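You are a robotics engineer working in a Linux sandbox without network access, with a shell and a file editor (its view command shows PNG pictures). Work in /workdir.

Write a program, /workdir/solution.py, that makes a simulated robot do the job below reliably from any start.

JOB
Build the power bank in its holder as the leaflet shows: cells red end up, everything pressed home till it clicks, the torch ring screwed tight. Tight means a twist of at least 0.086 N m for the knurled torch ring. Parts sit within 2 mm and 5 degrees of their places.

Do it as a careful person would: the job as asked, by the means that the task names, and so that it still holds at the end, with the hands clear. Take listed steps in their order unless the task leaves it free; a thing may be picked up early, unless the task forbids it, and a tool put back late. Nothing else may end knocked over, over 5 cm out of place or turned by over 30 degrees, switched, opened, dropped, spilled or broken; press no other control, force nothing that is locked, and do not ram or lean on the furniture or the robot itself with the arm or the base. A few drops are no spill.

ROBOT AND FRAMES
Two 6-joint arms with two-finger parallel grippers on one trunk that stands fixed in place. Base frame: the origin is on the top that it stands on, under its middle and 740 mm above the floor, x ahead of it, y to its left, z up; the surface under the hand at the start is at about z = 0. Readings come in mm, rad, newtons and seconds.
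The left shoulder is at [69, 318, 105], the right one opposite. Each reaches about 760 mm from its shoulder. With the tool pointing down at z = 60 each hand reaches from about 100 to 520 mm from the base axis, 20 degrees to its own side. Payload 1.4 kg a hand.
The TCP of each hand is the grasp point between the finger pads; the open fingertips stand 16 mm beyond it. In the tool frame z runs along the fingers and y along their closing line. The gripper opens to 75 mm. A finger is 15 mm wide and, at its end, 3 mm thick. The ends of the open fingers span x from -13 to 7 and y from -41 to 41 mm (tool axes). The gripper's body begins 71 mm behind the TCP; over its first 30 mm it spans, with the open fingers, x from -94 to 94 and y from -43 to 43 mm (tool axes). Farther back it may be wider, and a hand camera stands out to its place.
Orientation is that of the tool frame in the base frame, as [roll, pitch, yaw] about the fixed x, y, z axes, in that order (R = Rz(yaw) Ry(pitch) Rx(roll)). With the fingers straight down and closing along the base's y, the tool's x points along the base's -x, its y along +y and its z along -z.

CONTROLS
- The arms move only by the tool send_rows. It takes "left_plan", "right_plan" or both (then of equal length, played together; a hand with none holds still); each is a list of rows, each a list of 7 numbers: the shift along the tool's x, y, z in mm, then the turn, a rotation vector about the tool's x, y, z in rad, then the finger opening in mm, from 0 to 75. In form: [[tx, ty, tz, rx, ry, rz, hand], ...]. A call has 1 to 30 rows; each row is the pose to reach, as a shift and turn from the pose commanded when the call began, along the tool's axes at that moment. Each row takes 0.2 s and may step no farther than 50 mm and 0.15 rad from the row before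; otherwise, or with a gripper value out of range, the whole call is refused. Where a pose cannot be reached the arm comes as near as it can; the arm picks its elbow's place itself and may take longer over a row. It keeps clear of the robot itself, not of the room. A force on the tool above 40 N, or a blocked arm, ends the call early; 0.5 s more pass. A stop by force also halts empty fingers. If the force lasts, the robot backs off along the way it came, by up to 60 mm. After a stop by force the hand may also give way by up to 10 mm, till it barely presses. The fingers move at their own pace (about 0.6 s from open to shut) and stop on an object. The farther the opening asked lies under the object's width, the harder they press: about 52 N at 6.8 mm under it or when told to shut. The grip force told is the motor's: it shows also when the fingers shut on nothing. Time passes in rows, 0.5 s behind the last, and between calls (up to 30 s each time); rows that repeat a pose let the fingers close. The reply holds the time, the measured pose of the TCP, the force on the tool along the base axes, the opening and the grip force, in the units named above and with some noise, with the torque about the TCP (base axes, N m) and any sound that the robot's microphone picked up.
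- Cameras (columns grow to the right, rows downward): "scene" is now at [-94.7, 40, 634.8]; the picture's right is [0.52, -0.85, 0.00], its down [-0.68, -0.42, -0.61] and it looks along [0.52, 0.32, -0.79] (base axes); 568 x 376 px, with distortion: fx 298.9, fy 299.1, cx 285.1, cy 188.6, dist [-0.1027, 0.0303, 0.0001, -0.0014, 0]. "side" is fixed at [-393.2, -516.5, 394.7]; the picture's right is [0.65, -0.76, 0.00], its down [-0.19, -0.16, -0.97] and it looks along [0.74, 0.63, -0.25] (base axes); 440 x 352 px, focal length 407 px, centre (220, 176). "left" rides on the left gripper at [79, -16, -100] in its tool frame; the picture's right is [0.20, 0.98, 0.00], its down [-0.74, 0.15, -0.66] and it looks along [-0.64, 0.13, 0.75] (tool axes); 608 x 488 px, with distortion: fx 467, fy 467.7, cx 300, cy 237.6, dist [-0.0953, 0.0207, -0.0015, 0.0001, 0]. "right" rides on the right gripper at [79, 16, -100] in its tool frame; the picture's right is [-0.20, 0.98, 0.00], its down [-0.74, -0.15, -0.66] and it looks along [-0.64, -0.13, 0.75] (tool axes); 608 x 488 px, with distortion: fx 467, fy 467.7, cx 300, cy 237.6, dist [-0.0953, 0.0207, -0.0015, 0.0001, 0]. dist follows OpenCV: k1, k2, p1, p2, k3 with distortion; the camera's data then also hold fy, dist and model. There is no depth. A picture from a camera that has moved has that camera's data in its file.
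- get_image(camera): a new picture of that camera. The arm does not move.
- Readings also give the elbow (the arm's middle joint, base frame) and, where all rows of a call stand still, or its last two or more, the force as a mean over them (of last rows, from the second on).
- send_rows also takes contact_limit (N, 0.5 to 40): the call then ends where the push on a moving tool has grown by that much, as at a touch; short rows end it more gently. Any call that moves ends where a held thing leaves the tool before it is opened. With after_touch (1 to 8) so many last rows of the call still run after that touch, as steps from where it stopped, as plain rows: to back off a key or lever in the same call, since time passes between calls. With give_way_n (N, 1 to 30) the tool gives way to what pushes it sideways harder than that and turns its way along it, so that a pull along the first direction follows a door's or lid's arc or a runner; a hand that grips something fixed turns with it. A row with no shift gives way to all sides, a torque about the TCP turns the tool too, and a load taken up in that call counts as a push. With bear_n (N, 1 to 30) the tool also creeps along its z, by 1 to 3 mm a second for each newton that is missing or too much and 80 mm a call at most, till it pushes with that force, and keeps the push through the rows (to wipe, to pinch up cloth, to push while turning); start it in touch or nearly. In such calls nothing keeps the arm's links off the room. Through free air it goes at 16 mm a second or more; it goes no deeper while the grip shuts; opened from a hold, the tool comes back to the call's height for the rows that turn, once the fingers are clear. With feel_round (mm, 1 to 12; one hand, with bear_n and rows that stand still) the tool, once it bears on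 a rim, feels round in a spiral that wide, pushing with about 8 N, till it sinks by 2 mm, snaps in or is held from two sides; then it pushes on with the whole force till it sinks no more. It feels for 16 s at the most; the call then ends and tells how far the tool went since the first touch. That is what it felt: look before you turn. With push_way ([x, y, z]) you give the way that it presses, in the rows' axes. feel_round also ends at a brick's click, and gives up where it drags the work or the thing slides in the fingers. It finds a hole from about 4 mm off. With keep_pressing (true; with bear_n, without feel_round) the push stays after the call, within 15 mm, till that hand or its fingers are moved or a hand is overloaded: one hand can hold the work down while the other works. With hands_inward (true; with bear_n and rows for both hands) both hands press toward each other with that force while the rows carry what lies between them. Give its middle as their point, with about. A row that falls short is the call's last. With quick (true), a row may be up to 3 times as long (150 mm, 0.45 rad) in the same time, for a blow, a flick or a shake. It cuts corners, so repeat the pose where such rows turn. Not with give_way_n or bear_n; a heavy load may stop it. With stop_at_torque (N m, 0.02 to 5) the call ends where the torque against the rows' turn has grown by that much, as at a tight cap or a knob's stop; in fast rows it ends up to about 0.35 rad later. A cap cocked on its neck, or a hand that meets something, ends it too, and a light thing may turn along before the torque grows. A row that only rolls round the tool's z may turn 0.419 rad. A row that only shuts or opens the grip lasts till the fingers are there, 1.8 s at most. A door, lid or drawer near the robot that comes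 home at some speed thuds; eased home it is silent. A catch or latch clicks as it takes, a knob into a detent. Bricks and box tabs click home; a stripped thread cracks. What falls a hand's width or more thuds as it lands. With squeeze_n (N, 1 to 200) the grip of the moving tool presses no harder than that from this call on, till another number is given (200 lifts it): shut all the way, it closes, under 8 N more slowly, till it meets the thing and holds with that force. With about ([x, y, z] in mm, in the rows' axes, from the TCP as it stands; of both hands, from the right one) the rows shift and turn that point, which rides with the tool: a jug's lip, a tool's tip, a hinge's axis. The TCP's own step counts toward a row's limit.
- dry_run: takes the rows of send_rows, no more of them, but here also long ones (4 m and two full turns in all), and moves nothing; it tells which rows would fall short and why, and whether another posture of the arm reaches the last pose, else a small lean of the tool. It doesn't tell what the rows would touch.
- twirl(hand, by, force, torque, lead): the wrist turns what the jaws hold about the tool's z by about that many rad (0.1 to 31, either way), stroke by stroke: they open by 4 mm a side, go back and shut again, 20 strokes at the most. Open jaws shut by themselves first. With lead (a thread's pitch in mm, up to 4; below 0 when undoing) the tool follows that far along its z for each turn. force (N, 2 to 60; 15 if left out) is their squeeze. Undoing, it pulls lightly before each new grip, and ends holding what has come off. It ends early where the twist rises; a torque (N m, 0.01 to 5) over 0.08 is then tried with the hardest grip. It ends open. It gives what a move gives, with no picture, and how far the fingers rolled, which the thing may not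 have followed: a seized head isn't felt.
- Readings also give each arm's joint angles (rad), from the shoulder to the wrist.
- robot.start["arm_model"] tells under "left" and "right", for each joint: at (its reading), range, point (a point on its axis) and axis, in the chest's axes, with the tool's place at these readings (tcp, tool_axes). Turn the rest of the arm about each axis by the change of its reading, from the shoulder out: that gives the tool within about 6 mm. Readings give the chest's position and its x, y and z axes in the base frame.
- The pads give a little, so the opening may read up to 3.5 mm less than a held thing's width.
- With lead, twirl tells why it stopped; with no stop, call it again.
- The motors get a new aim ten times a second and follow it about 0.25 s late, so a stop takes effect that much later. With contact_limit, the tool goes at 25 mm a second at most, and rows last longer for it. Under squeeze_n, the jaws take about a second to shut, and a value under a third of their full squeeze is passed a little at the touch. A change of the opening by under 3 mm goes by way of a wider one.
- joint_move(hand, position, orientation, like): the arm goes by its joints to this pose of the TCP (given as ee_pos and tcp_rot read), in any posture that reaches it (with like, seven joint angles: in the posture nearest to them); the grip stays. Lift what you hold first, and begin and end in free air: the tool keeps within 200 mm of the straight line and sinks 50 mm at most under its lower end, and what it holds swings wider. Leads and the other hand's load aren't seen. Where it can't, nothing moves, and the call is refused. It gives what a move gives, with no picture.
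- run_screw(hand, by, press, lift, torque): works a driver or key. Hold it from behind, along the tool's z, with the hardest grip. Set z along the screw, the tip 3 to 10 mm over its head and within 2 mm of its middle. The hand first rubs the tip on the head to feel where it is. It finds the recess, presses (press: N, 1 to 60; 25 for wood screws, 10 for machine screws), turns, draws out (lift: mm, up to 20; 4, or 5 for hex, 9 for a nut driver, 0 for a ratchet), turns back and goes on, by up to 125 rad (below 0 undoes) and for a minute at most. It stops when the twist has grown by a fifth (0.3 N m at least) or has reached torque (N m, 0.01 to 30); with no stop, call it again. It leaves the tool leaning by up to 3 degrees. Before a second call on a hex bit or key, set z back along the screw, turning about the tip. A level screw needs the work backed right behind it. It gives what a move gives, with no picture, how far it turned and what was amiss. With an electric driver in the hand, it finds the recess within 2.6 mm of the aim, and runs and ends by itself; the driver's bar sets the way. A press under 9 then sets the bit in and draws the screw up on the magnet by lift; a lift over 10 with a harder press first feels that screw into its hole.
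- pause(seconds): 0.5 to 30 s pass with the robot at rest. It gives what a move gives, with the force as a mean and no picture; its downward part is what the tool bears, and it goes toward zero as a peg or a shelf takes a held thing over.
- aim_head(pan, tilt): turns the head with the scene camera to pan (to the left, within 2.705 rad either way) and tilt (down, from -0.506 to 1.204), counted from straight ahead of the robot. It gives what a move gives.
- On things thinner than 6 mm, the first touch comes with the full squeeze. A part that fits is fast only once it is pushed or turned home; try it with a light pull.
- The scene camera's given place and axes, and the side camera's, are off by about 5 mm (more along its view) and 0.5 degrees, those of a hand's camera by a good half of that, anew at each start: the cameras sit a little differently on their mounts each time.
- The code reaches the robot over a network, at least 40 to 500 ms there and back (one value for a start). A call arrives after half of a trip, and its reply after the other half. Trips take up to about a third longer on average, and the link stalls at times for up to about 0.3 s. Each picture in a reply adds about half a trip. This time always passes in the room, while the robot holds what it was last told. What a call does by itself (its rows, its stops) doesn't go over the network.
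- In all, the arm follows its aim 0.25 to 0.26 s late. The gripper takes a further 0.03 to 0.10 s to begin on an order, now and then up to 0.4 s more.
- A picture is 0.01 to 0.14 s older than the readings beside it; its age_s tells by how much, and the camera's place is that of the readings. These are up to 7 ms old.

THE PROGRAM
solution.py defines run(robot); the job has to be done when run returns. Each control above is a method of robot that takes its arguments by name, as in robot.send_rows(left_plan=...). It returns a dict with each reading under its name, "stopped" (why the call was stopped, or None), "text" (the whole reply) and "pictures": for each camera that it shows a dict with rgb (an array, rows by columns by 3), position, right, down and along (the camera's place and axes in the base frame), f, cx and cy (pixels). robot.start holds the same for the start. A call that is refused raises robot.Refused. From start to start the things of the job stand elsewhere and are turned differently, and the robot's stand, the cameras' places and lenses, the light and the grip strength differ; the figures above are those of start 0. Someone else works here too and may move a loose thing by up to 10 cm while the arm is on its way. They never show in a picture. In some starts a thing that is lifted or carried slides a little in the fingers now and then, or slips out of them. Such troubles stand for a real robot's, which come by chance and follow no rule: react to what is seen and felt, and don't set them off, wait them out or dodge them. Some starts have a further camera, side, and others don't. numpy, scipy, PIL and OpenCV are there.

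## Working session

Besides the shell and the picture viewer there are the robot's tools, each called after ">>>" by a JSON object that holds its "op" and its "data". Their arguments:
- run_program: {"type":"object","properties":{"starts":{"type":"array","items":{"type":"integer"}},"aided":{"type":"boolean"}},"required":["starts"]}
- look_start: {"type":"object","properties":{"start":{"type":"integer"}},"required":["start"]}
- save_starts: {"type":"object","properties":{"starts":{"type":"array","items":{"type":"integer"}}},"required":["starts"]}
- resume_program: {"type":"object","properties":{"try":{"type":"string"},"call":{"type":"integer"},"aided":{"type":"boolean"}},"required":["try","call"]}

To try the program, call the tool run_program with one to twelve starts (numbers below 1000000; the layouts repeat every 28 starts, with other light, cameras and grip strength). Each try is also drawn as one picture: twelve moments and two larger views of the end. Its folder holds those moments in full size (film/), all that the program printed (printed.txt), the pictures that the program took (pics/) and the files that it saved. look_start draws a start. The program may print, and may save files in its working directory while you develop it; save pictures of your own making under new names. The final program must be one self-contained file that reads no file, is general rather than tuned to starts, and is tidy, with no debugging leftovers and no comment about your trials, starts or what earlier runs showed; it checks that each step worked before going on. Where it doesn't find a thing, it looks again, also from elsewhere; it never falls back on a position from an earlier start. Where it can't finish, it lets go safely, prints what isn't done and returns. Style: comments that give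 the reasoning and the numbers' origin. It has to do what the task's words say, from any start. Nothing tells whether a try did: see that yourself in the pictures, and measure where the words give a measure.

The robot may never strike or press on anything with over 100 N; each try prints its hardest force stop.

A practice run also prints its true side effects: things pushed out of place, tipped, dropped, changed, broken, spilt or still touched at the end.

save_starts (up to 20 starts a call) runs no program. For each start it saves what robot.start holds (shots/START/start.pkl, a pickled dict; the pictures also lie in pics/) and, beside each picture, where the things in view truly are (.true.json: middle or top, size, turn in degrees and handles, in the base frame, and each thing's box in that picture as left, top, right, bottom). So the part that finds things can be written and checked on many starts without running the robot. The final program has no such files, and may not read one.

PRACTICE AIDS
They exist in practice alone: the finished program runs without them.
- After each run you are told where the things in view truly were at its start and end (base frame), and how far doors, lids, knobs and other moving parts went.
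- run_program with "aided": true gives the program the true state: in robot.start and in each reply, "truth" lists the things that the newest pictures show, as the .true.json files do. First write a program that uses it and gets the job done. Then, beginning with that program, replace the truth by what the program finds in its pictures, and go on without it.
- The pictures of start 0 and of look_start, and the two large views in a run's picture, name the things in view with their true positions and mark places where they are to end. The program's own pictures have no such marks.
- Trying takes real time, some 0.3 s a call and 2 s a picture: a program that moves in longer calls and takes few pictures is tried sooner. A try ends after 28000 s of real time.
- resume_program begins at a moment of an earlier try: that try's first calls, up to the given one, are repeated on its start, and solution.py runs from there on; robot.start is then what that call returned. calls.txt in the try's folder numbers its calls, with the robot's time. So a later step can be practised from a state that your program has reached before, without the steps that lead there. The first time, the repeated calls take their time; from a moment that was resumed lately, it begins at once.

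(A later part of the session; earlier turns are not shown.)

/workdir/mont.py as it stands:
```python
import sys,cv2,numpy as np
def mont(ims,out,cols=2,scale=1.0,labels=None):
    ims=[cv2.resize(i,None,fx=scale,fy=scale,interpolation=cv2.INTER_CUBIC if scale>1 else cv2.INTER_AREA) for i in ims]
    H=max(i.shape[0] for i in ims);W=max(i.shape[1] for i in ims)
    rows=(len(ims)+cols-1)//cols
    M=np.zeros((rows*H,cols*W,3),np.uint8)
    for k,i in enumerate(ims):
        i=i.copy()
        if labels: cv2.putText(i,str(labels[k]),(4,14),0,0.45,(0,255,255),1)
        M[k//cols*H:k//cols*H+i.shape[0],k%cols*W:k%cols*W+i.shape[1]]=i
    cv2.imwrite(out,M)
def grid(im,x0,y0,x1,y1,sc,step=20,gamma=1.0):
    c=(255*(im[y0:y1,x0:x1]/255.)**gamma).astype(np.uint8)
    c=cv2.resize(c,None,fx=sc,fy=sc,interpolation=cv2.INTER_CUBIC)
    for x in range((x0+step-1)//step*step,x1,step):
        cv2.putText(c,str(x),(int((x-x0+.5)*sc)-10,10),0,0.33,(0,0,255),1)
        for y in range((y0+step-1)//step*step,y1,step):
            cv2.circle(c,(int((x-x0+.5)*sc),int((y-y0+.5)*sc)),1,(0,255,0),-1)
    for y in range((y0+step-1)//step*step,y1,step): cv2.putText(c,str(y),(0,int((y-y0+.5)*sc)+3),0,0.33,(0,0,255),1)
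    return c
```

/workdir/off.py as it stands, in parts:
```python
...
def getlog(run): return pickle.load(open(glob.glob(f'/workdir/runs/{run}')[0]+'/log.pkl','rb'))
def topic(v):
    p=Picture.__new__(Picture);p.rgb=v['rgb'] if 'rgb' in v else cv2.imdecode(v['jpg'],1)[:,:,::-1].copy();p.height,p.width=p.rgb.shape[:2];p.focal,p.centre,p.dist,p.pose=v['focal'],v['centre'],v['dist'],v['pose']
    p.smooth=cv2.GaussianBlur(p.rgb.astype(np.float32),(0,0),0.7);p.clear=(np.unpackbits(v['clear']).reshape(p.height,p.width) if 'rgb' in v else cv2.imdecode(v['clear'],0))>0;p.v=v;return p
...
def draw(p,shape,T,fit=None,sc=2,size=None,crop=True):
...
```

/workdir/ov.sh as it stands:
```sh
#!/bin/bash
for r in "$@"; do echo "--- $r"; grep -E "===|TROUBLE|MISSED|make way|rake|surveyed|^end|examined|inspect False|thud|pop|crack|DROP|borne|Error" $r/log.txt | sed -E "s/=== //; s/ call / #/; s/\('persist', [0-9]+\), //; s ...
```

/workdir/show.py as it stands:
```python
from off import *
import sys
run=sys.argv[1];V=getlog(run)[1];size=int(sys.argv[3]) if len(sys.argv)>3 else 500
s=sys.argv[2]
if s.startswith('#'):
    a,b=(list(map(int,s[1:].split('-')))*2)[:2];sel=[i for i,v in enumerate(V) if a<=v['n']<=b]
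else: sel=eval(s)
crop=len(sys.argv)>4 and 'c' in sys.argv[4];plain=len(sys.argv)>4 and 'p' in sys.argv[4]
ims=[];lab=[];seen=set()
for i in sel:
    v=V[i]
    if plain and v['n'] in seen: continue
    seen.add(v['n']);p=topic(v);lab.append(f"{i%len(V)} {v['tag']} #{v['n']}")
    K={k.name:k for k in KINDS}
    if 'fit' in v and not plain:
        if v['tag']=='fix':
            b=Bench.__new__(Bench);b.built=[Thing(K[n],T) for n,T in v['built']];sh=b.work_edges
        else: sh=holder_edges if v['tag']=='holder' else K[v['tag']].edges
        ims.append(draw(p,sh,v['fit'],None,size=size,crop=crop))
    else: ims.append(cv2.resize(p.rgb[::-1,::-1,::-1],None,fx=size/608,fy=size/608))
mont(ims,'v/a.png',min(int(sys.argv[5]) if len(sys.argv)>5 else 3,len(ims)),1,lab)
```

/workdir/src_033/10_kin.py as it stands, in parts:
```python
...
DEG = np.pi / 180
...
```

>>> {"op": "run_program", "data": {"starts": [13,16,6], "aided": true}}

```text
start 13: the program ran to its end; ended at 2306 s after 1642 calls; force stops 0; side effects: none; picture: runs/038_start13/film.png
truly, at the start (base frame, mm): blue contact plate middle [317.0, 662.0, 13.0], turned -98.0 degrees; red contact plate middle [390.0, 649.0, 13.0], turned -102.0 degrees; torch reflector middle [139.0, 318.0, 5.0], turned -35.0 degrees; grey cell spacer middle [171.0, 622.0, 5.0], turned -135.0 degrees; lithium cell middle [278.0, 345.0, 33.0], turned -162.0 degrees; lithium cell middle [232.0, 225.0, 37.0], turned -48.0 degrees; lithium cell middle [228.0, 185.0, 37.0], turned -1.0 degrees; lithium cell middle [224.0, 145.0, 37.0], turned 46.0 degrees; lithium cell middle [421.0, 82.0, 33.0], turned 54.0 degrees; lithium cell middle [395.0, 490.0, 33.0], turned 36.0 degrees; lithium cell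 middle [412.0, 338.0, 33.0], turned 97.0 degrees; lithium cell middle [315.0, 213.0, 37.0], turned 107.0 degrees; lithium cell middle [321.0, 173.0, 37.0], turned 154.0 degrees; lithium cell middle [327.0, 133.0, 37.0], turned -159.0 degrees; orange cell spacer middle [416.0, 185.0, 8.0], turned 124.0 degrees; power bank board middle [166.0, 401.0, 7.0], turned -33.0 degrees
truly, at the end (base frame, mm): blue contact plate middle [315.0, 430.0, 12.0], turned -90.0 degrees; red contact plate middle [314.0, 430.0, 81.0], turned -90.0 degrees; torch reflector middle [139.0, 318.0, 5.0], turned -35.0 degrees; lithium cell middle [325.0, 388.0, 45.0], turned 94.0 degrees; lithium cell middle [325.0, 451.0, 45.0], turned 57.0 degrees; lithium cell middle [304.0, 472.0, 45.0], turned 104.0 degrees; lithium cell middle [304.0, 430.0, 45.0], turned -179.0 degrees; lithium cell middle [304.0, 409.0, 45.0], turned 56.0 degrees; lithium cell middle [325.0, 472.0, 45.0], turned -174.0 degrees; lithium cell middle [325.0, 409.0, 45.0], turned -54.0 degrees; lithium cell middle [325.0, 430.0, 45.0], turned -165.0 degrees; lithium cell middle [304.0, 388.0, 45.0], turned 64.0 degrees; lithium cell middle [304.0, 451.0, 45.0], turned -39.0 degrees; orange cell spacer middle [315.0, 430.0, 78.0], turned -90.0 degrees; power bank board middle [315.0, 430.0, 90.0], turned 90.0 degrees; blue metal sleeve middle [315.0, 430.0, 53.0], turned -90.0 degrees
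^^^^^^^^^^^^^^^^^^^^^^^^^^
  File "solution.py", line 819, in send
    reply = self.robot.send_rows(**plan, **options)
  File "solution.py", line 2276, in f
    if r.get('clock',0)>CAP: raise RuntimeError('time cap')
                             ^^^^^^^^^^^^^^^^^^^^^^^^^^^^^^
RuntimeError: time cap

start 16: the program ran to its end; ended at 1334 s after 826 calls; force stops 0; side effects: none; picture: runs/038_start16/film.png
truly, at the start (base frame, mm): blue contact plate middle [270.0, 548.0, 13.0], turned -73.0 degrees; red contact plate middle [341.0, 567.0, 13.0], turned -77.0 degrees; torch reflector middle [171.0, -20.0, 5.0], turned -139.0 degrees; grey cell spacer middle [112.0, 477.0, 5.0], turned 76.0 degrees; lithium cell middle [171.0, 207.0, 37.0], turned -89.0 degrees; lithium cell middle [172.0, 167.0, 37.0], turned -42.0 degrees; lithium cell middle [-12.0, 219.0, 33.0], turned 110.0 degrees; lithium cell middle [28.0, 120.0, 33.0], turned -179.0 degrees; lithium cell middle [73.0, 81.0, 33.0], turned -113.0 degrees; lithium cell middle [434.0, 346.0, 33.0], turned 32.0 degrees; lithium cell middle [255.0, 107.0, 37.0], turned 44.0 degrees; lithium cell middle [250.0, 67.0, 37.0], turned 91.0 degrees; lithium cell middle [246.0, 27.0, 37.0], turned 138.0 degrees; lithium cell middle [471.0, 78.0, 33.0], turned 37.0 degrees; orange cell spacer middle [337.0, 195.0, 8.0], turned -97.0 degrees; power bank board middle [451.0, 661.0, 8.0], turned -43.0 degrees
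truly, at the end (base frame, mm): blue contact plate middle [215.0, 330.0, 12.0], turned -90.0 degrees; red contact plate middle [215.0, 330.0, 81.0], turned -90.0 degrees; torch reflector middle [215.0, 330.0, 103.0], turned -65.0 degrees; lithium cell middle [226.0, 372.0, 45.0], turned 1.0 degrees; lithium cell middle [226.0, 351.0, 45.0], turned 94.0 degrees; lithium cell middle [204.0, 288.0, 45.0], turned -56.0 degrees; lithium cell middle [205.0, 330.0, 45.0], turned 21.0 degrees; lithium cell middle [225.0, 288.0, 45.0], turned -164.0 degrees; lithium cell middle [226.0, 330.0, 45.0], turned 154.0 degrees; lithium cell middle [225.0, 309.0, 45.0], turned -104.0 degrees; lithium cell middle [205.0, 372.0, 45.0], turned -133.0 degrees; orange cell spacer middle [215.0, 330.0, 78.0], turned 90.0 degrees; power bank board middle [215.0, 330.0, 90.0], turned -90.0 degrees; blue metal sleeve middle [215.0, 330.0, 53.0], turned 90.0 degrees; power bank top middle [215.0, 330.0, 98.0], turned -90.0 degrees; knurled torch ring middle [215.0, 330.0, 105.0], turned -7.0 degrees
The power bank is built and the torch ring is tight.

start 6: the program ran to its end; ended at 1297 s after 799 calls; force stops 0; side effects: none; picture: runs/038_start6/film.png
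truly, at the start (base frame, mm): blue contact plate middle [348.0, 161.0, 13.0], turned -106.0 degrees; red contact plate middle [418.0, 139.0, 13.0], turned -110.0 degrees; torch reflector middle [461.0, -176.0, 5.0], turned -55.0 degrees; grey cell spacer middle [228.0, -20.0, 5.0], turned -115.0 degrees; lithium cell middle [241.0, -140.0, 33.0], turned -141.0 degrees; lithium cell middle [266.0, -265.0, 37.0], turned -39.0 degrees; lithium cell middle [269.0, -305.0, 37.0], turned 8.0 degrees; lithium cell middle [272.0, -345.0, 37.0], turned 55.0 degrees; lithium cell middle [167.0, -254.0, 33.0], turned 59.0 degrees; lithium cell middle [504.0, -161.0, 33.0], turned 11.0 degrees; lithium cell middle [330.0, -245.0, 37.0], turned 51.0 degrees; lithium cell middle [330.0, -285.0, 37.0], turned 98.0 degrees; lithium cell middle [330.0, -325.0, 37.0], turned 145.0 degrees; lithium cell middle [374.0, -408.0, 33.0], turned 23.0 degrees; orange cell spacer middle [403.0, -184.0, 8.0], turned -92.0 degrees; power bank board middle [113.0, -13.0, 7.0], turned -77.0 degrees
truly, at the end (base frame, mm): blue contact plate middle [315.0, -70.0, 12.0], turned -90.0 degrees; red contact plate middle [315.0, -70.0, 81.0], turned -90.0 degrees; torch reflector middle [315.0, -70.0, 103.0], turned -41.0 degrees; grey cell spacer middle [315.0, -70.0, 18.0], turned -91.0 degrees; lithium cell middle [326.0, -28.0, 45.0], turned -96.0 degrees; lithium cell middle [325.0, -91.0, 45.0], turned 51.0 degrees; lithium cell middle [325.0, -112.0, 45.0], turned 98.0 degrees; lithium cell middle [305.0, -49.0, 45.0], turned 160.0 degrees; lithium cell middle [304.0, -91.0, 45.0], turned 164.0 degrees; lithium cell middle [304.0, -112.0, 45.0], turned 85.0 degrees; lithium cell middle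 [326.0, -49.0, 45.0], turned 141.0 degrees; lithium cell middle [326.0, -70.0, 45.0], turned -172.0 degrees; lithium cell middle [305.0, -28.0, 45.0], turned -125.0 degrees; lithium cell middle [305.0, -70.0, 45.0], turned 68.0 degrees; orange cell spacer middle [315.0, -70.0, 78.0], turned -90.0 degrees; power bank board middle [315.0, -70.0, 90.0], turned -90.0 degrees
The power bank is built and the torch ring is tight.
```

```bash
cd /workdir; cp -r src src_038; ./ov.sh runs/038* | cut -c1-2200
```

```text
--- runs/038_start13
 surveyed [1, 1, 1, 1, 1, 1, 1, 2, 11, 0, 1, 1]|blue t 170 #89|TROUBLE the fingers missed the blue |grey t 252 #137| make way grey| inspect False [215.36 636.93 0.04 0.01 -0.01 0. ] moved [0. 0. 0.] things 20|cell t 315 #171|cell t 362 #197|cell t 410 #222|cell t 459 #244|cell t 502 #268|9x MISSED|cell t 665 #358|cell t 719 #387|cell t 767 #415|cell t 818 #444|cell t 871 #474|12x MISSED|TROUBLE the cell does not go in |orange t 1183 #647|12x MISSED|TROUBLE the orange does not go in |2x MISSED|red t 1847 #1007|board t 1888 #1034|sleeve t 1941 #1065| MISSED|cover t 2036 #1117|reflector t 2089 #1147| make way reflector|TROUBLE the reflector cannot be gripped where it lies | make way reflector|TROUBLE the reflector cannot be gripped where it lies | if r.getclock,0>CAP: raise RuntimeErrortime cap|RuntimeError: time cap|end 1642 calls 4080 s, cpu 164|
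--- runs/038_start16
 surveyed [1, 1, 1, 1, 1, 1, 1, 2, 10, 0, 1, 1]|blue t 156 #90|grey t 189 #115|cell t 239 #150|cell t 277 #174|cell t 321 #201|TROUBLE row 7 left hand: the held thing left the tool| examined cell 1.0 [254.25 105.58 35.89] [255.12 105.49 3.38 0. 0. 0. ] [[255.0, 107.0, 37.0], 49.0, 0]|TROUBLE row 7 left hand: the held thing left the tool| examined cell 1.0 [254.62 105.5 35.99] [255.73 105.44 3.47 0. 0. 0. ] [[256.0, 107.0, 37.0], 50.0, 0]|cell t 429 #275|cell t 475 #305|cell t 516 #331|cell t 558 #360|cell t 602 #388|cell t 647 #417|cell t 694 #446|orange t 746 #477|red t 826 #529|board t 854 #553| make way board|sleeve t 938 #611| make way sleeve|cover t 1043 #676|reflector t 1082 #703|torch ring t 1127 #734| borne [0.27 0.24 0.24] [-0.18 0.86 -0.72 0.43 0.13 1.54] 30.7|end 826 calls 2008 s, cpu 140|
--- runs/038_start6
 surveyed [1, 1, 1, 1, 1, 1, 1, 2, 10, 0, 1, 1]|blue t 199 #112|grey t 246 #141|TROUBLE the grey is not where it was | inspect False [227.51 -19.63 1.04 0.65 0.29 64.92] moved [0. 0. 0.] things 20|cell t 316 #189|cell t 344 #210|cell t 382 #235|cell t 418 #259|cell t 455 #284|cell t 492 #309|cell t 542 #342|cell t 596 #378|cell t 642 #412|cell t 693 #445|orange t 749 #480|red t 813 #520|3x MISSED|board t 894 #574|sleeve t 938 #604|cover t 990 #640|reflector t 1036 #670|torch ring t 1073 #697| borne [0.26 0.28 0.29] [ 0.31 0.35 -0.42 0.07 0.22 1.18] 31.7|end 799 calls 1980 s, cpu 117|
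```

```bash
cd /workdir && grep -v dry_run runs/038_start13/log.txt | awk '/=== cell t 502/,/=== cell t 665/' | cut -c1-120 | grep -v lined | head -60
```

```text
=== cell t 502.7 call 268
 inspect True [314.21 210.35   4.87  -0.23   1.01   0.  ] moved [-1.15 -0.65  1.  ] things 15
 grip 0.1 left [ 0.   0.  58.5  0.   0.   0. ] 34.0 q [-16.64   7.79  16.25 -26.05  -0.83  17.37]
 close 1.0 56 [-0.09 -0.19 -0.28 -0.12  0.1  -0.01]
 at [ 0.77 -0.1  -0.03  0.02 -0.24 -0.15]
 held 0.94 64 [ 1.2   0.14 -0.5   0.13 -0.82  0.  ] 16.6
 held 0.75 52 [ 0.3   0.48  0.08  0.38 -0.29 -0.  ] 16.6
 fix 0.93 150 [ 0.34 -0.25 -0.21 -0.07  0.03 -0.1 ] sd [0.15 0.06 0.27]
 held 0.66 45 [-0.99 -0.5   0.08 -0.37  0.83 -0.01] 16.7
 fix 0.99 160 [-1.59 -0.89  0.56 -0.28  0.26 -0.17] sd [0.11 0.04 0.15]
 entered [ 1.32 -2.01 -0.47 -0.19 -0.06  0.05] False
 MISSED
 held 0.73 49 [-0.77  2.94  0.26  2.66  0.6  -0.04] 16.4
 fix 0.94 159 [ 1.42  0.6  -0.32  0.09 -0.12  0.27] sd [0.1  0.04 0.15]
 tilted 2.1018975927385113 -5.906046088652332
 held 0.7 46 [-2.02  0.41  0.79  0.42  1.32 -0.07] 16.4
 fix 0.91 149 [ 0.    0.18 -0.    0.06 -0.06 -0.06] sd [0.11 0.05 0.16]
 entered [ 0.52  0.53 -0.23  0.29  0.19 -0.06] False
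 MISSED
 held 0.68 45 [-2.18  0.61  1.34  0.58  1.15 -0.07] 16.4
 fix 0.93 153 [-0.3  -0.21 -0.16  0.14 -0.02 -0.02] sd [0.1  0.04 0.16]
 entered [ 0.52  0.45 -0.17 -0.05  0.07 -0.02] False
 MISSED
 held 0.67 46 [-0.25  1.83  1.25  1.57 -0.43  0.02] 16.6
 fix 0.94 150 [ 0.4  -0.24 -0.1   0.17 -0.12 -0.02] sd [0.11 0.04 0.15]
 entered [-1.26  0.19  0.11 -0.15  0.09  0.19] False
 MISSED
 held 0.68 46 [ 0.3   0.92  0.38  0.79 -0.43  0.02] 16.6
 fix 0.92 152 [ 0.3   0.    0.05  0.17 -0.09  0.07] sd [0.11 0.04 0.15]
 entered [-0.48 -0.15  0.09 -0.31  0.02  0.03] False
 MISSED
 held 0.66 45 [-2.97  1.29  1.79  1.19  1.61 -0.09] 16.6
 fix 0.95 154 [-0.59 -0.28 -0.    0.14  0.02 -0.05] sd [0.1  0.04 0.15]
 entered [1.16 0.39 0.18 0.04 0.17 0.12] False
 MISSED
 held 0.66 46 [ 1.09  3.72  0.93  3.2  -1.34  0.06] 16.6
 fix 0.95 148 [0.14 0.89 0.07 0.26 0.06 0.13] sd [0.1  0.04 0.15]
 entered [-0.63 -0.64  0.11  0.02 -0.49 -0.16] False
 MISSED
 held 0.59 41 [ 2.34  1.05  0.76  0.84 -2.34  0.12] 16.6
 fix 0.9 152 [ 0.3  -1.25 -0.14 -0.05 -0.22 -0.13] sd [0.1  0.04 0.15]
 entered [-2.15  0.58  0.41 -0.46 -0.04  0.06] False
 MISSED
 held 0.68 46 [-4.05  0.78  2.47  0.75  2.17 -0.12] 16.6
 fix 0.91 156 [ 0.03  0.34 -0.39  0.15  0.01  0.02] sd [0.1  0.04 0.15]
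 entered [ 2.01  0.    1.16 -0.24  0.18  0.13] False
 MISSED
 held 0.76 51 [ 0.51 -3.63 -0.15 -3.21 -0.33  0.03] 16.6
 fix 0.95 146 [0.2  0.61 0.28 0.13 0.08 0.05] sd [0.11 0.05 0.16]
 tilted 2.545952654649706 -5.527780346204963
 held 0.74 51 [ 0.05 -0.01 -0.22 -0.02  0.06  0.  ] 16.6
 fix 0.95 143 [-0.15  0.32 -0.33  0.1   0.03  0.  ] sd [0.11 0.05 0.15]
 entered [-1.29  0.09 -2.36  0.54  0.04 -0.05] False
   # 357 send_rows {'heard': 'snap'}
 pushed 16 [-1.62  0.36  0.75  0.72  0.18 -0.14] True
=== cell t 665.0 call 358
```

```bash
cd /workdir && grep -v dry_run runs/038_start13/log.txt | awk '/=== cell t 871/,/=== red/' | cut -c1-100 | grep -E "===|entered|TROUBLE|pushed|pressed|measure|drag|put down|grip|tilted" | tr -s ' ' | head -120
```

```text
=== cell t 871.8 call 474
 grip 0.9 left [ 0. 0. 58.5 0. 0. 0. ] 34.0 q [-25.33 28.75 -10.72 -21.78 -1.32 100.97]
 tilted 3.726730336481111 -8.125638035111564
 tilted 2.090336660388999 -3.6512472446701167
 tilted 1.4096090047778544 -3.9980729170499387
 entered [-0.66 0.73 0.49 -0.09 -1.27 -0.2 ] False
 entered [-1.65 0.02 0.63 -0.05 0.83 -0.14] False
 entered [ 0.26 -0.67 0.57 -0.09 0.05 0.05] False
 entered [ 0.6 0.17 0.37 -0.22 0.01 -0.12] False
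 entered [ 0.76 0.48 0.16 0.15 0.23 -0.06] False
 entered [ 1.53 -0.3 0.34 0.17 -0.18 0.01] False
 entered [-0.22 1.49 0.77 1.71 0.16 0.11] False
 tilted 1.3159577725197213 -5.498464552900813
 entered [-0. 1.73 0.66 1.83 -0.61 0.07] False
 entered [-1.68 -0.21 0.42 -0.92 -0.06 -0.35] False
 entered [-3.64 0.89 1.56 1.31 0.76 -0.37] False
 entered [-1.48 -0.2 0.41 -0.52 -0.32 0.23] False
 entered [-3.21 0.3 1.73 0.63 1.66 -0.39] False
TROUBLE the cell does not go in [('persist', 2218), ('put_in', 2117), ('set_in', 2098), ('enter', 20
 put down [ 1.86 2.47 0.64 0.6 -0.35 0.06] [234.83 428.27 0. 0. 0. 0. ] []
 grip 0.1 left [ 0. 0. 58.5 0. 0. 0. ] 34.0 q [ 35.17 -2.27 27.3 -27.26 -0.66 -19.48]
 entered [ 1.08 -0.54 -2.34 0.41 0.15 0.05] False
 pressed [-19.12 10.47 83.66] to [-18.13 8.57 77.71] True
=== orange cell spacer t 1183.1 call 647
 measure cell 1.0 [ 0.03 1.47 0.01 -0.01 0. -0. ] 
 measure cell 1.0 [-0.16 1.3 0. -0.01 0. -0. ] 
 measure cell 0.72 [ 0.3 -0.87 -0. 0. 0. 0. ] 
 measure cell 0.84 [ 0.08 -0.64 0.01 0. -0.01 -0. ] 
 measure cell 0.97 [-0.28 -1.9 0.01 0.01 -0.01 0. ] 
 measure cell 1.0 [ 0.35 0.77 0. -0. 0. 0. ] 
 measure cell 0.75 [ 0.37 -0.25 0. -0. 0. -0. ] 
 measure cell 0.91 [ 0.23 -0.41 0.01 -0. -0.01 -0. ] 
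 measure cell 0.97 [ 0.55 -0.55 -0. 0. -0. 0. ] 
 measure cell 1.0 [ 2.56 -3.03 -0.01 0.01 0.01 0. ] 
 drag [-3. -2.59 0. ] [-3. -2.59 0. ]
 drag [-3. -2.59 0. ] [-1.16 -2.18 0. ]
 drag [-3. -2.59 0. ] [-0.69 -0.84 0. ]
 drag [-3. -2.59 0. ] [ 0.46 -0.56 0. ]
 drag [-1.9 0.26 -0. ] [-1.9 0.26 -0. ]
 drag [-1.9 0.26 -0. ] [-0.97 -1.8 0. ]
 drag [-1.9 0.26 -0. ] [-0.64 -1.34 0. ]
 drag [-1.9 0.26 -0. ] [-0.52 -1.1 0. ]
 drag [-1.47 0.01 -0. ] [-1.47 0.01 -0. ]
 drag [-1.47 0.01 -0. ] [-0.84 -0.74 0. ]
 drag [-1.47 0.01 -0. ] [-0.3 -0.36 0. ]
 drag [-1.3 -0.17 -0. ] [-1.3 -0.17 -0. ]
 drag [-1.3 -0.17 -0. ] [-0.57 -1.11 0. ]
 drag [-1.3 -0.17 -0. ] [-0.28 -1.04 0. ]
 drag [-1.3 -0.17 -0. ] [-0.43 -0.59 0. ]
 drag [-1.3 -0.17 -0. ] [-0.46 -1. 0. ]
 drag [-1.3 -0.17 -0. ] [-0.72 -0.44 0. ]
 measure cell 1.0 [-1.12 1.01 -0.01 -0. -0.01 0. ] 
 measure cell 1.0 [ 1.76 -1.56 0.01 0.01 0.02 0. ] 
 measure cell 0.72 [ 0.8 -1.12 -0.01 0. 0. 0. ] 
 measure cell 0.84 [ 0.71 -0.89 -0. 0.01 -0. 0. ] 
 measure cell 1.0 [ 0.4 -1.13 0. 0.01 -0.01 0. ] 
 measure cell 1.0 [-0.61 1.01 -0. -0. 0. -0. ] 
 measure cell 0.84 [ 0.89 -0.55 -0.01 0. 0.01 -0. ] 
 measure cell 0.94 [ 0.96 -0.69 0. 0. -0.01 -0. ] 
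 measure cell 0.97 [ 1.21 -0.82 -0. -0. 0. 0. ] 
 measure cell 1.0 [ 0.42 0.93 -0. -0. 0. -0. ] 
 drag [ 1.54 1.77 -0. ] [ 1.54 1.77 -0. ]
 drag [ 1.54 1.77 -0. ] [-0.05 -0.6 0. ]
 drag [-1. -1.13 0. ] [-1. -1.13 0. ]
 drag [-1. -1.13 0. ] [-0.63 -0.54 0. ]
 drag [-1. -1.13 0. ] [-0.72 -0.52 0. ]
 drag [-1. -1.13 0. ] [-0.94 -0.41 0. ]
 drag [-1. -1.13 0. ] [0.26 0.03 0. ]
 drag [-0.81 -1.22 0. ] [-0.81 -1.22 0. ]
 drag [-0.81 -1.22 0. ] [-0.47 -0.76 0. ]
 drag [-0.81 -1.22 0. ] [-0.52 -0.54 0. ]
 drag [-0.81 -1.22 0. ] [-0.57 -0.59 0. ]
 drag [-0.81 -1.22 0. ] [-0.94 -1.66 0. ]
 drag [-0.81 -1.22 0. ] [3.71 2.26 0. ]
 drag [-1.11 -0.81 0. ] [-1.11 -0.81 0. ]
 drag [-1.11 -0.81 0. ] [-0.62 -0.67 0. ]
 drag [-1.11 -0.81 0. ] [-0.66 -1.12 0. ]
 drag [-1.11 -0.81 0. ] [-0.67 -1.08 0. ]
 drag [-1.11 -0.81 0. ] [-0.83 -1.06 0. ]
 drag [-1.11 -0.81 0. ] [-0.39 -1.1 0. ]
 measure cell 1.0 [ 0.56 -0.23 -0. 0. 0. 0. ] 
 measure cell 1.0 [-0.52 0.88 -0.01 -0. -0. -0. ] 
 measure cell 0.72 [-0.31 0.92 -0. -0.01 -0. 0. ] 
 measure cell 0.81 [ 0.49 -0.82 0. 0. -0.01 -0. ] 
 measure cell 1.0 [ 0.24 -1.03 0. 0. -0. 0. ] 
 measure cell 1.0 [-0.35 0.93 -0.01 -0. -0. -0. ] 
 measure cell 0.81 [ 0.65 -0.45 -0.01 -0. 0.01 -0. ] 
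 measure cell 0.91 [ 0.66 -0.66 0. -0. -0.01 -0. ] 
 measure cell 0.97 [-2.85 3.48 0. -0.01 -0.02 -0. ] 
 measure cell 1.0 [-0.05 0.86 0. -0. -0.01 -0. ] 
 drag [ 3.46 2.88 -0. ] [ 3.46 2.88 -0. ]
 drag [ 3.46 2.88 -0. ] [ 0.11 -1.11 0. ]
 measure cell 1.0 [ 0.39 -0.14 -0. 0. 0. -0. ] 
 measure cell 1.0 [-0.75 0.94 -0.01 -0. -0.01 0. ] 
 measure cell 0.72 [-0.14 0.77 -0.01 -0.01 0. -0. ] 
 measure cell 0.78 [ 0.64 -0.86 0. 0. -0. 0. ] 
 measure cell 1.0 [ 0.39 -1.08 0. 0.01 -0. -0. ] 
 measure cell 1.0 [-0.51 1. -0.01 -0. -0. 0. ] 
 measure cell 0.78 [ 0.78 -0.55 -0. 0. 0.01 -0. ] 
 measure cell 0.94 [ 0.79 -0.74 0. -0. -0. 0. ] 
 measure cell 0.94 [ 1.23 -0.59 -0.01 -0. 0.01 0. ] 
 measure cell 1.0 [ 0.13 0.78 0. -0. 0. -0. ] 
 drag [-0.58 -1.24 0. ] [-0.58 -1.24 0. ]
 drag [-0.58 -1.24 0. ] [-0.16 -1.24 0. ]
 drag [-0.58 -1.24 0. ] [-0.32 -0.75 0. ]
 drag [-0.58 -1.24 0. ] [-0.47 -0.71 0. ]
 drag [-0.58 -1.24 0. ] [-1.02 -0.78 0. ]
 drag [-0.58 -1.24 0. ] [2.38 2.07 0. ]
 drag [-0.93 -0.76 0. ] [-0.93 -0.76 0. ]
 drag [-0.93 -0.76 0. ] [-0.22 -1.02 0. ]
 drag [-0.93 -0.76 0. ] [-0.67 -0.28 0. ]
 drag [-0.93 -0.76 0. ] [-0.84 -0.29 0. ]
 drag [-0.93 -0.76 0. ] [-0.81 -0.73 0. ]
 drag [-0.93 -0.76 0. ] [-0.65 -0.4 0. ]
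 grip 0.1 left [0. 0. 2.5 0. 0. 0. ] 60.0 q [-22.12 31.19 -1.65 -32.48 -0.24 -32.95]
 entered [-0.3 0.42 0.59 -0.28 -0.13 0.13] False
 entered [-0.74 1.59 0.26 0.57 0.44 -0.05] False
 entered [-0.18 -0.2 0.21 0.02 0.55 0.08] False
 entered [0.72 0.39 0.56 0.02 0.09 0.09] False
 entered [ 0.32 -0.42 0.45 0.32 0.45 0.01] False
```

```bash
cd /workdir && python - <<'E'
from off import *
V=getlog('038_start13')[1]
idx=[i for i,v in enumerate(V) if v['tag']=='cell' and 275<v['n']<356]
print([(i,V[i]['n']) for i in idx]);print([(i,v['tag'][:3],v['n']) for i,v in enumerate(V) if 480<v['n']<520 or 645<v['n']<1007 and v['tag']!='cell'])
ims=[]
for i in idx[1:9]:
    p=topic(V[i]);ims.append(draw(p,held_cell_edges,V[i]['fit'],None,size=420))
mont(ims,'v/a.png',8,1,[str(i) for i in idx[1:9]])
E
```

```text
[(71, 276), (72, 281), (73, 284), (75, 287), (77, 297), (79, 299), (81, 304), (83, 309), (85, 317), (87, 324), (89, 329), (91, 339), (93, 345), (95, 352), (97, 354)]
[(128, 'cel', 482), (129, 'cel', 486), (130, 'cel', 489), (131, 'fix', 489), (132, 'cel', 492), (133, 'fix', 492), (134, 'cel', 494), (135, 'fix', 494), (136, 'cel', 496), (137, 'fix', 496), (138, 'cel', 506), (139, 'fix', 506), (140, 'cel', 516), (141, 'fix', 516), (171, 'fix', 650), (182, 'fix', 691), (193, 'fix', 731), (204, 'fix', 739), (215, 'ora', 764), (216, 'ora', 768), (217, 'ora', 773), (218, 'ora', 777), (219, 'fix', 777), (220, 'ora', 780), (221, 'fix', 780), (222, 'ora', 786), (223, 'fix', 786), (224, 'ora', 796), (225, 'fix', 796), (226, 'ora', 805), (227, 'fix', 805), (228, 'ora', 813), (229, 'fix', 813), (230, 'ora', 820), (231, 'fix', 820), (232, 'ora', 826), (233, 'fix', 826), (234, 'ora', 832), (235, 'fix', 832), (236, 'ora', 838), (237, 'fix', 838), (238, 'ora', 844), (239, 'fix', 844), (240, 'ora',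 851), (241, 'fix', 851), (242, 'ora', 857), (243, 'fix', 857), (244, 'ora', 867), (245, 'dow', 867), (246, 'fix', 874), (257, 'fix', 905), (268, 'fix', 919), (279, 'fix', 926), (290, 'ora', 975), (291, 'ora', 979), (292, 'ora', 985), (293, 'ora', 988), (294, 'fix', 988), (295, 'ora', 991), (296, 'fix', 991), (297, 'ora', 996), (298, 'fix', 996), (299, 'ora', 1001), (300, 'fix', 1001)]
```

View /workdir/v/a.png

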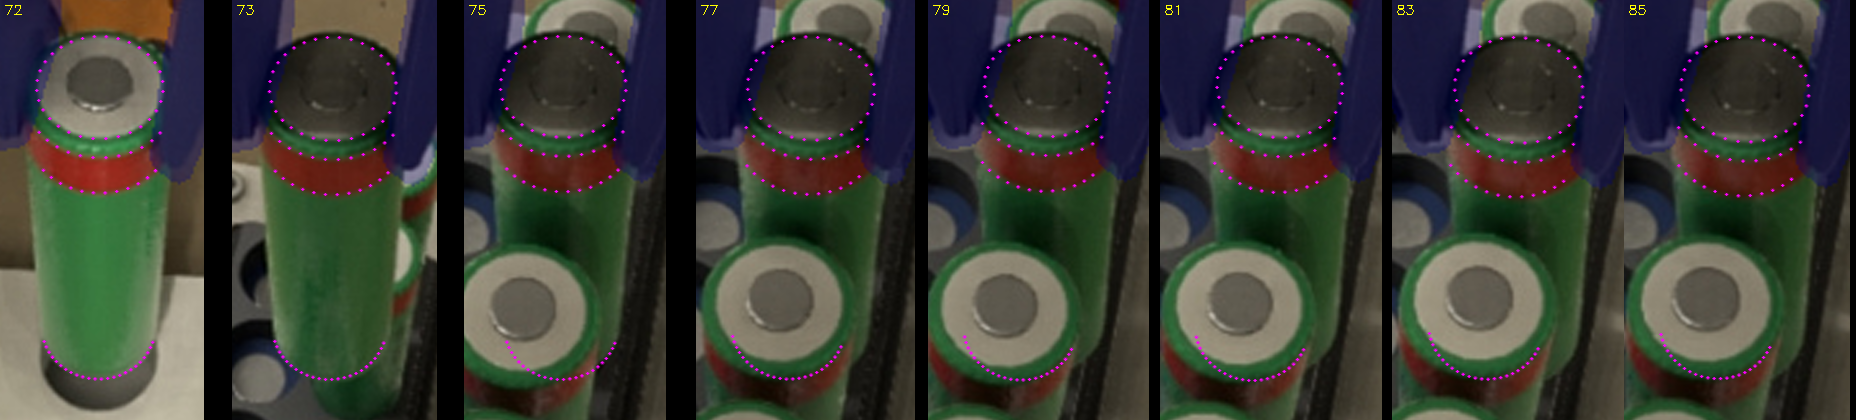

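```bash
cd /workdir && python - <<'E'
from off import *
for run in ('038_start13','038_start16','038_start6'):
    V=getlog(run)[1];seen={}
    for v in V:
        if v['tag']=='fix': seen[len(v['built'])]=v
    print([(tuple(T[:2,3].round().tolist()),round(seen[k+2]['q'][5]/DEG),seen[k+2]['hand'][0]) for k,(n,T) in enumerate(seen[12]['built'][2:12])])
E
grep -v dry_run runs/038_start13/log.txt | awk '/=== orange/,/=== red/' | cut -c1-120 | grep -vE "drag|measure cell|lined" | tr -s ' ' | head -90
```

```text
[((-42.0, -10.0), -98, 'l'), ((-21.0, -10.0), -103, 'l'), ((42.0, -10.0), 50, 'l'), ((21.0, -10.0), 53, 'l'), ((0.0, -10.0), 57, 'l'), ((-42.0, 10.0), -99, 'l'), ((42.0, 10.0), 47, 'l'), ((21.0, 10.0), 51, 'l'), ((0.0, 10.0), 54, 'l'), ((-21.0, 10.0), 57, 'l')]
[((42.0, -10.0), 56, 'l'), ((21.0, -10.0), 61, 'l'), ((0.0, -10.0), 67, 'l'), ((-21.0, -10.0), 72, 'l'), ((-42.0, -10.0), -71, 'l'), ((42.0, 10.0), 52, 'l'), ((21.0, 10.0), 57, 'l'), ((0.0, 10.0), 63, 'l'), ((-21.0, 10.0), 91, 'l'), ((-42.0, 10.0), 67, 'l')]
[((42.0, -10.0), 44, 'r'), ((21.0, -10.0), 46, 'r'), ((0.0, -10.0), 46, 'r'), ((-21.0, -10.0), 48, 'r'), ((-42.0, -10.0), 50, 'r'), ((42.0, 10.0), 43, 'r'), ((21.0, 10.0), 41, 'r'), ((0.0, 10.0), 44, 'r'), ((-21.0, 10.0), 45, 'r'), ((-42.0, 10.0), 55, 'r')]
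=== orange cell spacer t 1183.1 call 647
 fix 0.82 93 [ 1.1 -0.5 -0.65 -0. 0.05 0.06] sd [0.19 0.05 0.21]
 fix 0.83 90 [-0.75 -0.54 -0.12 -0.13 -0.03 -0.1 ] sd [0.15 0.05 0.21]
 fix 0.78 97 [ 0.17 -0.55 -0.01 -0.1 -0.08 0.02] sd [0.11 0.05 0.19]
 fix 0.79 86 [ 0.08 -0.67 0.07 -0.18 -0.03 0.08] sd [0.15 0.05 0.2 ]
 inspect True [417.6 184.47 0.35 0.16 0.28 124.21] moved [0.63 0.36 1.44] things 9
 grip 0.1 left [0. 0. 2.5 0. 0. 0. ] 60.0 q [-22.12 31.19 -1.65 -32.48 -0.24 -32.95]
 close 1.0 180 [-0.5 -1.41 -0.84 -0.15 0.12 -0.04]
 at [ 0.03 -0.41 -0.19 0.09 0.06 -0.09]
 held 1.0 166 [-0.73 -0.05 -0.36 0.07 0.05 0.03] 43.0
 held 1.0 166 [ 0.04 -0.01 -0.06 -0.1 0.01 -0.03] 43.0
 fix 0.7 51 [-0.24 0.61 -0.7 0.15 0.15 0.12] sd [0.16 0.1 0.38]
 held 0.99 164 [ 0.03 0.02 -0.06 -0.02 -0.08 0.02] 43.0
 fix 1.0 19 [ 0.11 -1.29 0.74 -0.2 -0.08 -0.1 ] sd [0.72 0.07 0.4 ]
 entered [-0.3 0.42 0.59 -0.28 -0.13 0.13] False
 MISSED
 held 0.99 165 [ 0.04 0.02 -0.08 0. -0.02 -0.03] 43.0
 fix 1.0 19 [ 0.17 0.24 -0.15 0.03 0.02 0.09] sd [0.98 0.07 0.42]
 entered [-0.74 1.59 0.26 0.57 0.44 -0.05] False
 MISSED
 held 0.99 165 [-0.07 -0.03 0.09 -0.01 0.14 0.01] 43.0
 fix 1.0 17 [-0.06 0.46 0.11 0.06 0.02 0.03] sd [1.18 0.07 0.44]
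 entered [-0.18 -0.2 0.21 0.02 0.55 0.08] False
 MISSED
 held 0.99 164 [ 0.01 -0. -0.02 0.01 0.04 0.02] 43.0
 fix 1.0 18 [-0.07 -0.22 -0.1 -0.02 -0.01 -0.05] sd [1.35 0.07 0.45]
 entered [0.72 0.39 0.56 0.02 0.09 0.09] False
 MISSED
 held 0.99 164 [ 0.02 0. -0.02 0.04 -0.01 -0. ] 43.0
 fix 0.94 17 [-0.26 0.31 0.03 0.05 0.02 -0.06] sd [1.5 0.08 0.5 ]
 entered [ 0.32 -0.42 0.45 0.32 0.45 0.01] False
 MISSED
 held 0.98 163 [-0.04 -0.01 0.02 -0.04 0.08 0. ] 43.0
 fix 1.0 16 [ 0.1 -0.12 0.06 -0.03 -0. 0.03] sd [1.64 0.08 0.52]
 entered [-1.5 0.43 0.33 0.44 0.3 -0.23] False
 MISSED
 held 0.98 162 [-0.02 -0.02 0.01 -0.01 0.07 0.02] 43.0
 fix 1.0 17 [-0.09 -0.64 -0.08 -0.07 -0.03 -0.1 ] sd [1.77 0.09 0.53]
 entered [ 1.44 -0.18 0.96 -0.13 0.29 -0.07] False
 MISSED
 held 0.99 164 [ 0.02 0.01 -0.03 0.07 0.02 -0.01] 43.0
 fix 1.0 16 [ 0.18 0.55 -0.04 0.06 0.03 0.12] sd [1.88 0.08 0.54]
 entered [-2.15 -0.35 0.73 0.22 -0.08 0.12] False
 MISSED
 held 0.98 163 [-0.05 -0.01 0.04 -0.07 0.08 0.02] 43.0
 fix 1.0 17 [-0.27 -0.37 0.22 -0.05 -0.02 -0.13] sd [1.99 0.08 0.51]
 entered [ 0.91 -0.63 0.27 0.46 0.65 0.34] False
 MISSED
 held 0.98 162 [-0. 0.01 -0.01 0.02 0.05 -0. ] 43.0
 fix 1.0 17 [ 0.03 0. -0.27 0.02 0.01 0.01] sd [2.09 0.08 0.51]
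 entered [-1.09 -0.88 0.83 0.25 0.07 0.07] False
 MISSED
 held 0.98 162 [ 0.03 0.01 -0.05 0.05 0.05 0.01] 43.0
 fix 1.0 17 [ 0.05 -0.31 0.02 -0.04 -0.01 -0.01] sd [2.2 0.09 0.54]
 entered [1.53 1.67 0.67 0.13 0.02 0.04] False
 MISSED
 held 0.96 160 [-0.07 -0.02 0.08 -0.05 0.08 0. ] 43.0
 fix 1.0 17 [ 0.22 0.95 -0.12 0.12 0.04 0.16] sd [2.29 0.08 0.52]
 entered [ 1.33 -1.17 1.19 0.27 -0.38 -0.23] False
 MISSED
TROUBLE the orange cell spacer does not go in [('persist', 2218), ('put_in', 2117), ('set_in', 2098), ('enter', 2031)]
 held 1.0 166 [ 0.01 -0.01 0.02 0.02 0.11 0.01] 43.0
 down [-0.24 -0.69 1.31]
 down [-0.2 -0.88 3.87]
 put down [-0.65 -0.17 0.93 0.07 0.03 -0.09] [214.93 508.14 0. 0. 0. 60. ] []
 fix 0.83 70 [-0.76 0.06 1.32 0.08 -0.29 -0.1 ] sd [0.17 0.06 0.28]
 fix 0.76 78 [0.87 0.91 0.08 0.05 0. 0.25] sd [0.11 0.05 0.21]
 fix 0.77 71 [-0.02 -0.35 0.53 -0.05 -0.14 0.03] sd [0.13 0.05 0.25]
 fix 0.79 73 [ 0.91 -0.04 -1.23 -0.08 0.16 0.1 ] sd [0.14 0.05 0.25]
 inspect True [213.97 507.57 1.7 0.27 0.46 59.87] moved [-0.79 0.08 0.77] things 9
 grip 0.0 left [0. 0. 2.5 0. 0. 0. ] 60.0 q [ 56.69 10.48 26.63 -40.19 0.03 3.83]
 close 1.0 184 [-0.04 -1.09 -0.74 0.09 0.13 -0.3 ]
 at [-0.19 0. 0.36 0.07 0.14 -0.18]
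 held 1.0 167 [ 0.39 -0.11 0.12 -0.16 -0.11 0.08] 43.1
 held 1.0 167 [-0.02 0.02 0.03 0.09 0.05 -0.01] 43.1
 fix 0.75 64 [ 0.2 0.44 -0.33 0.09 0.16 0.24] sd [0.13 0.1 0.34]
 held 0.99 166 [ 0.04 0.03 -0.09 -0.03 -0.12 -0.03] 43.1
 fix 1.0 17 [-0.28 -0.67 0.4 -0.09 -0.07 -0.21] sd [0.72 0.08 0.44]
 entered [-0.49 -0.1 -1.27 0.11 0.13 -0.05] False
 MISSED
 held 0.99 166 [-0.04 -0.02 0.07 0.05 0.07 0.04] 43.1
 fix 1.0 18 [ 0.21 -0.87 0. -0.13 -0.03 0. ] sd [0.98 0.07 0.43]
 entered [ 0.23 1.23 -1.03 0.19 0.17 -0.07] False
 MISSED
 held 0.99 165 [-0. 0.01 -0. -0.01 0.01 -0.01] 43.1
 fix 1.0 18 [-0.03 0.33 -0.14 0.05 0.02 0.02] sd [1.18 0.07 0.43]
 entered [-0.28 0.51 -2.95 0.45 0.35 -0.06] False
 # 1003 send_rows {'heard': 'snap'}
 pushed 14 [ 0.05 0.1 0.12 0.17 0.15 -0.11] True
 fix 0.97 65 [-0.22 0.25 0.03 -0.04 -0.06 0.06] sd [0.18 0.05 0.27]
```

```bash
cd /workdir && python show.py 038_start13 "[171,204,219,221,246,279]" 600 p 3
```

```text
(no output)
```

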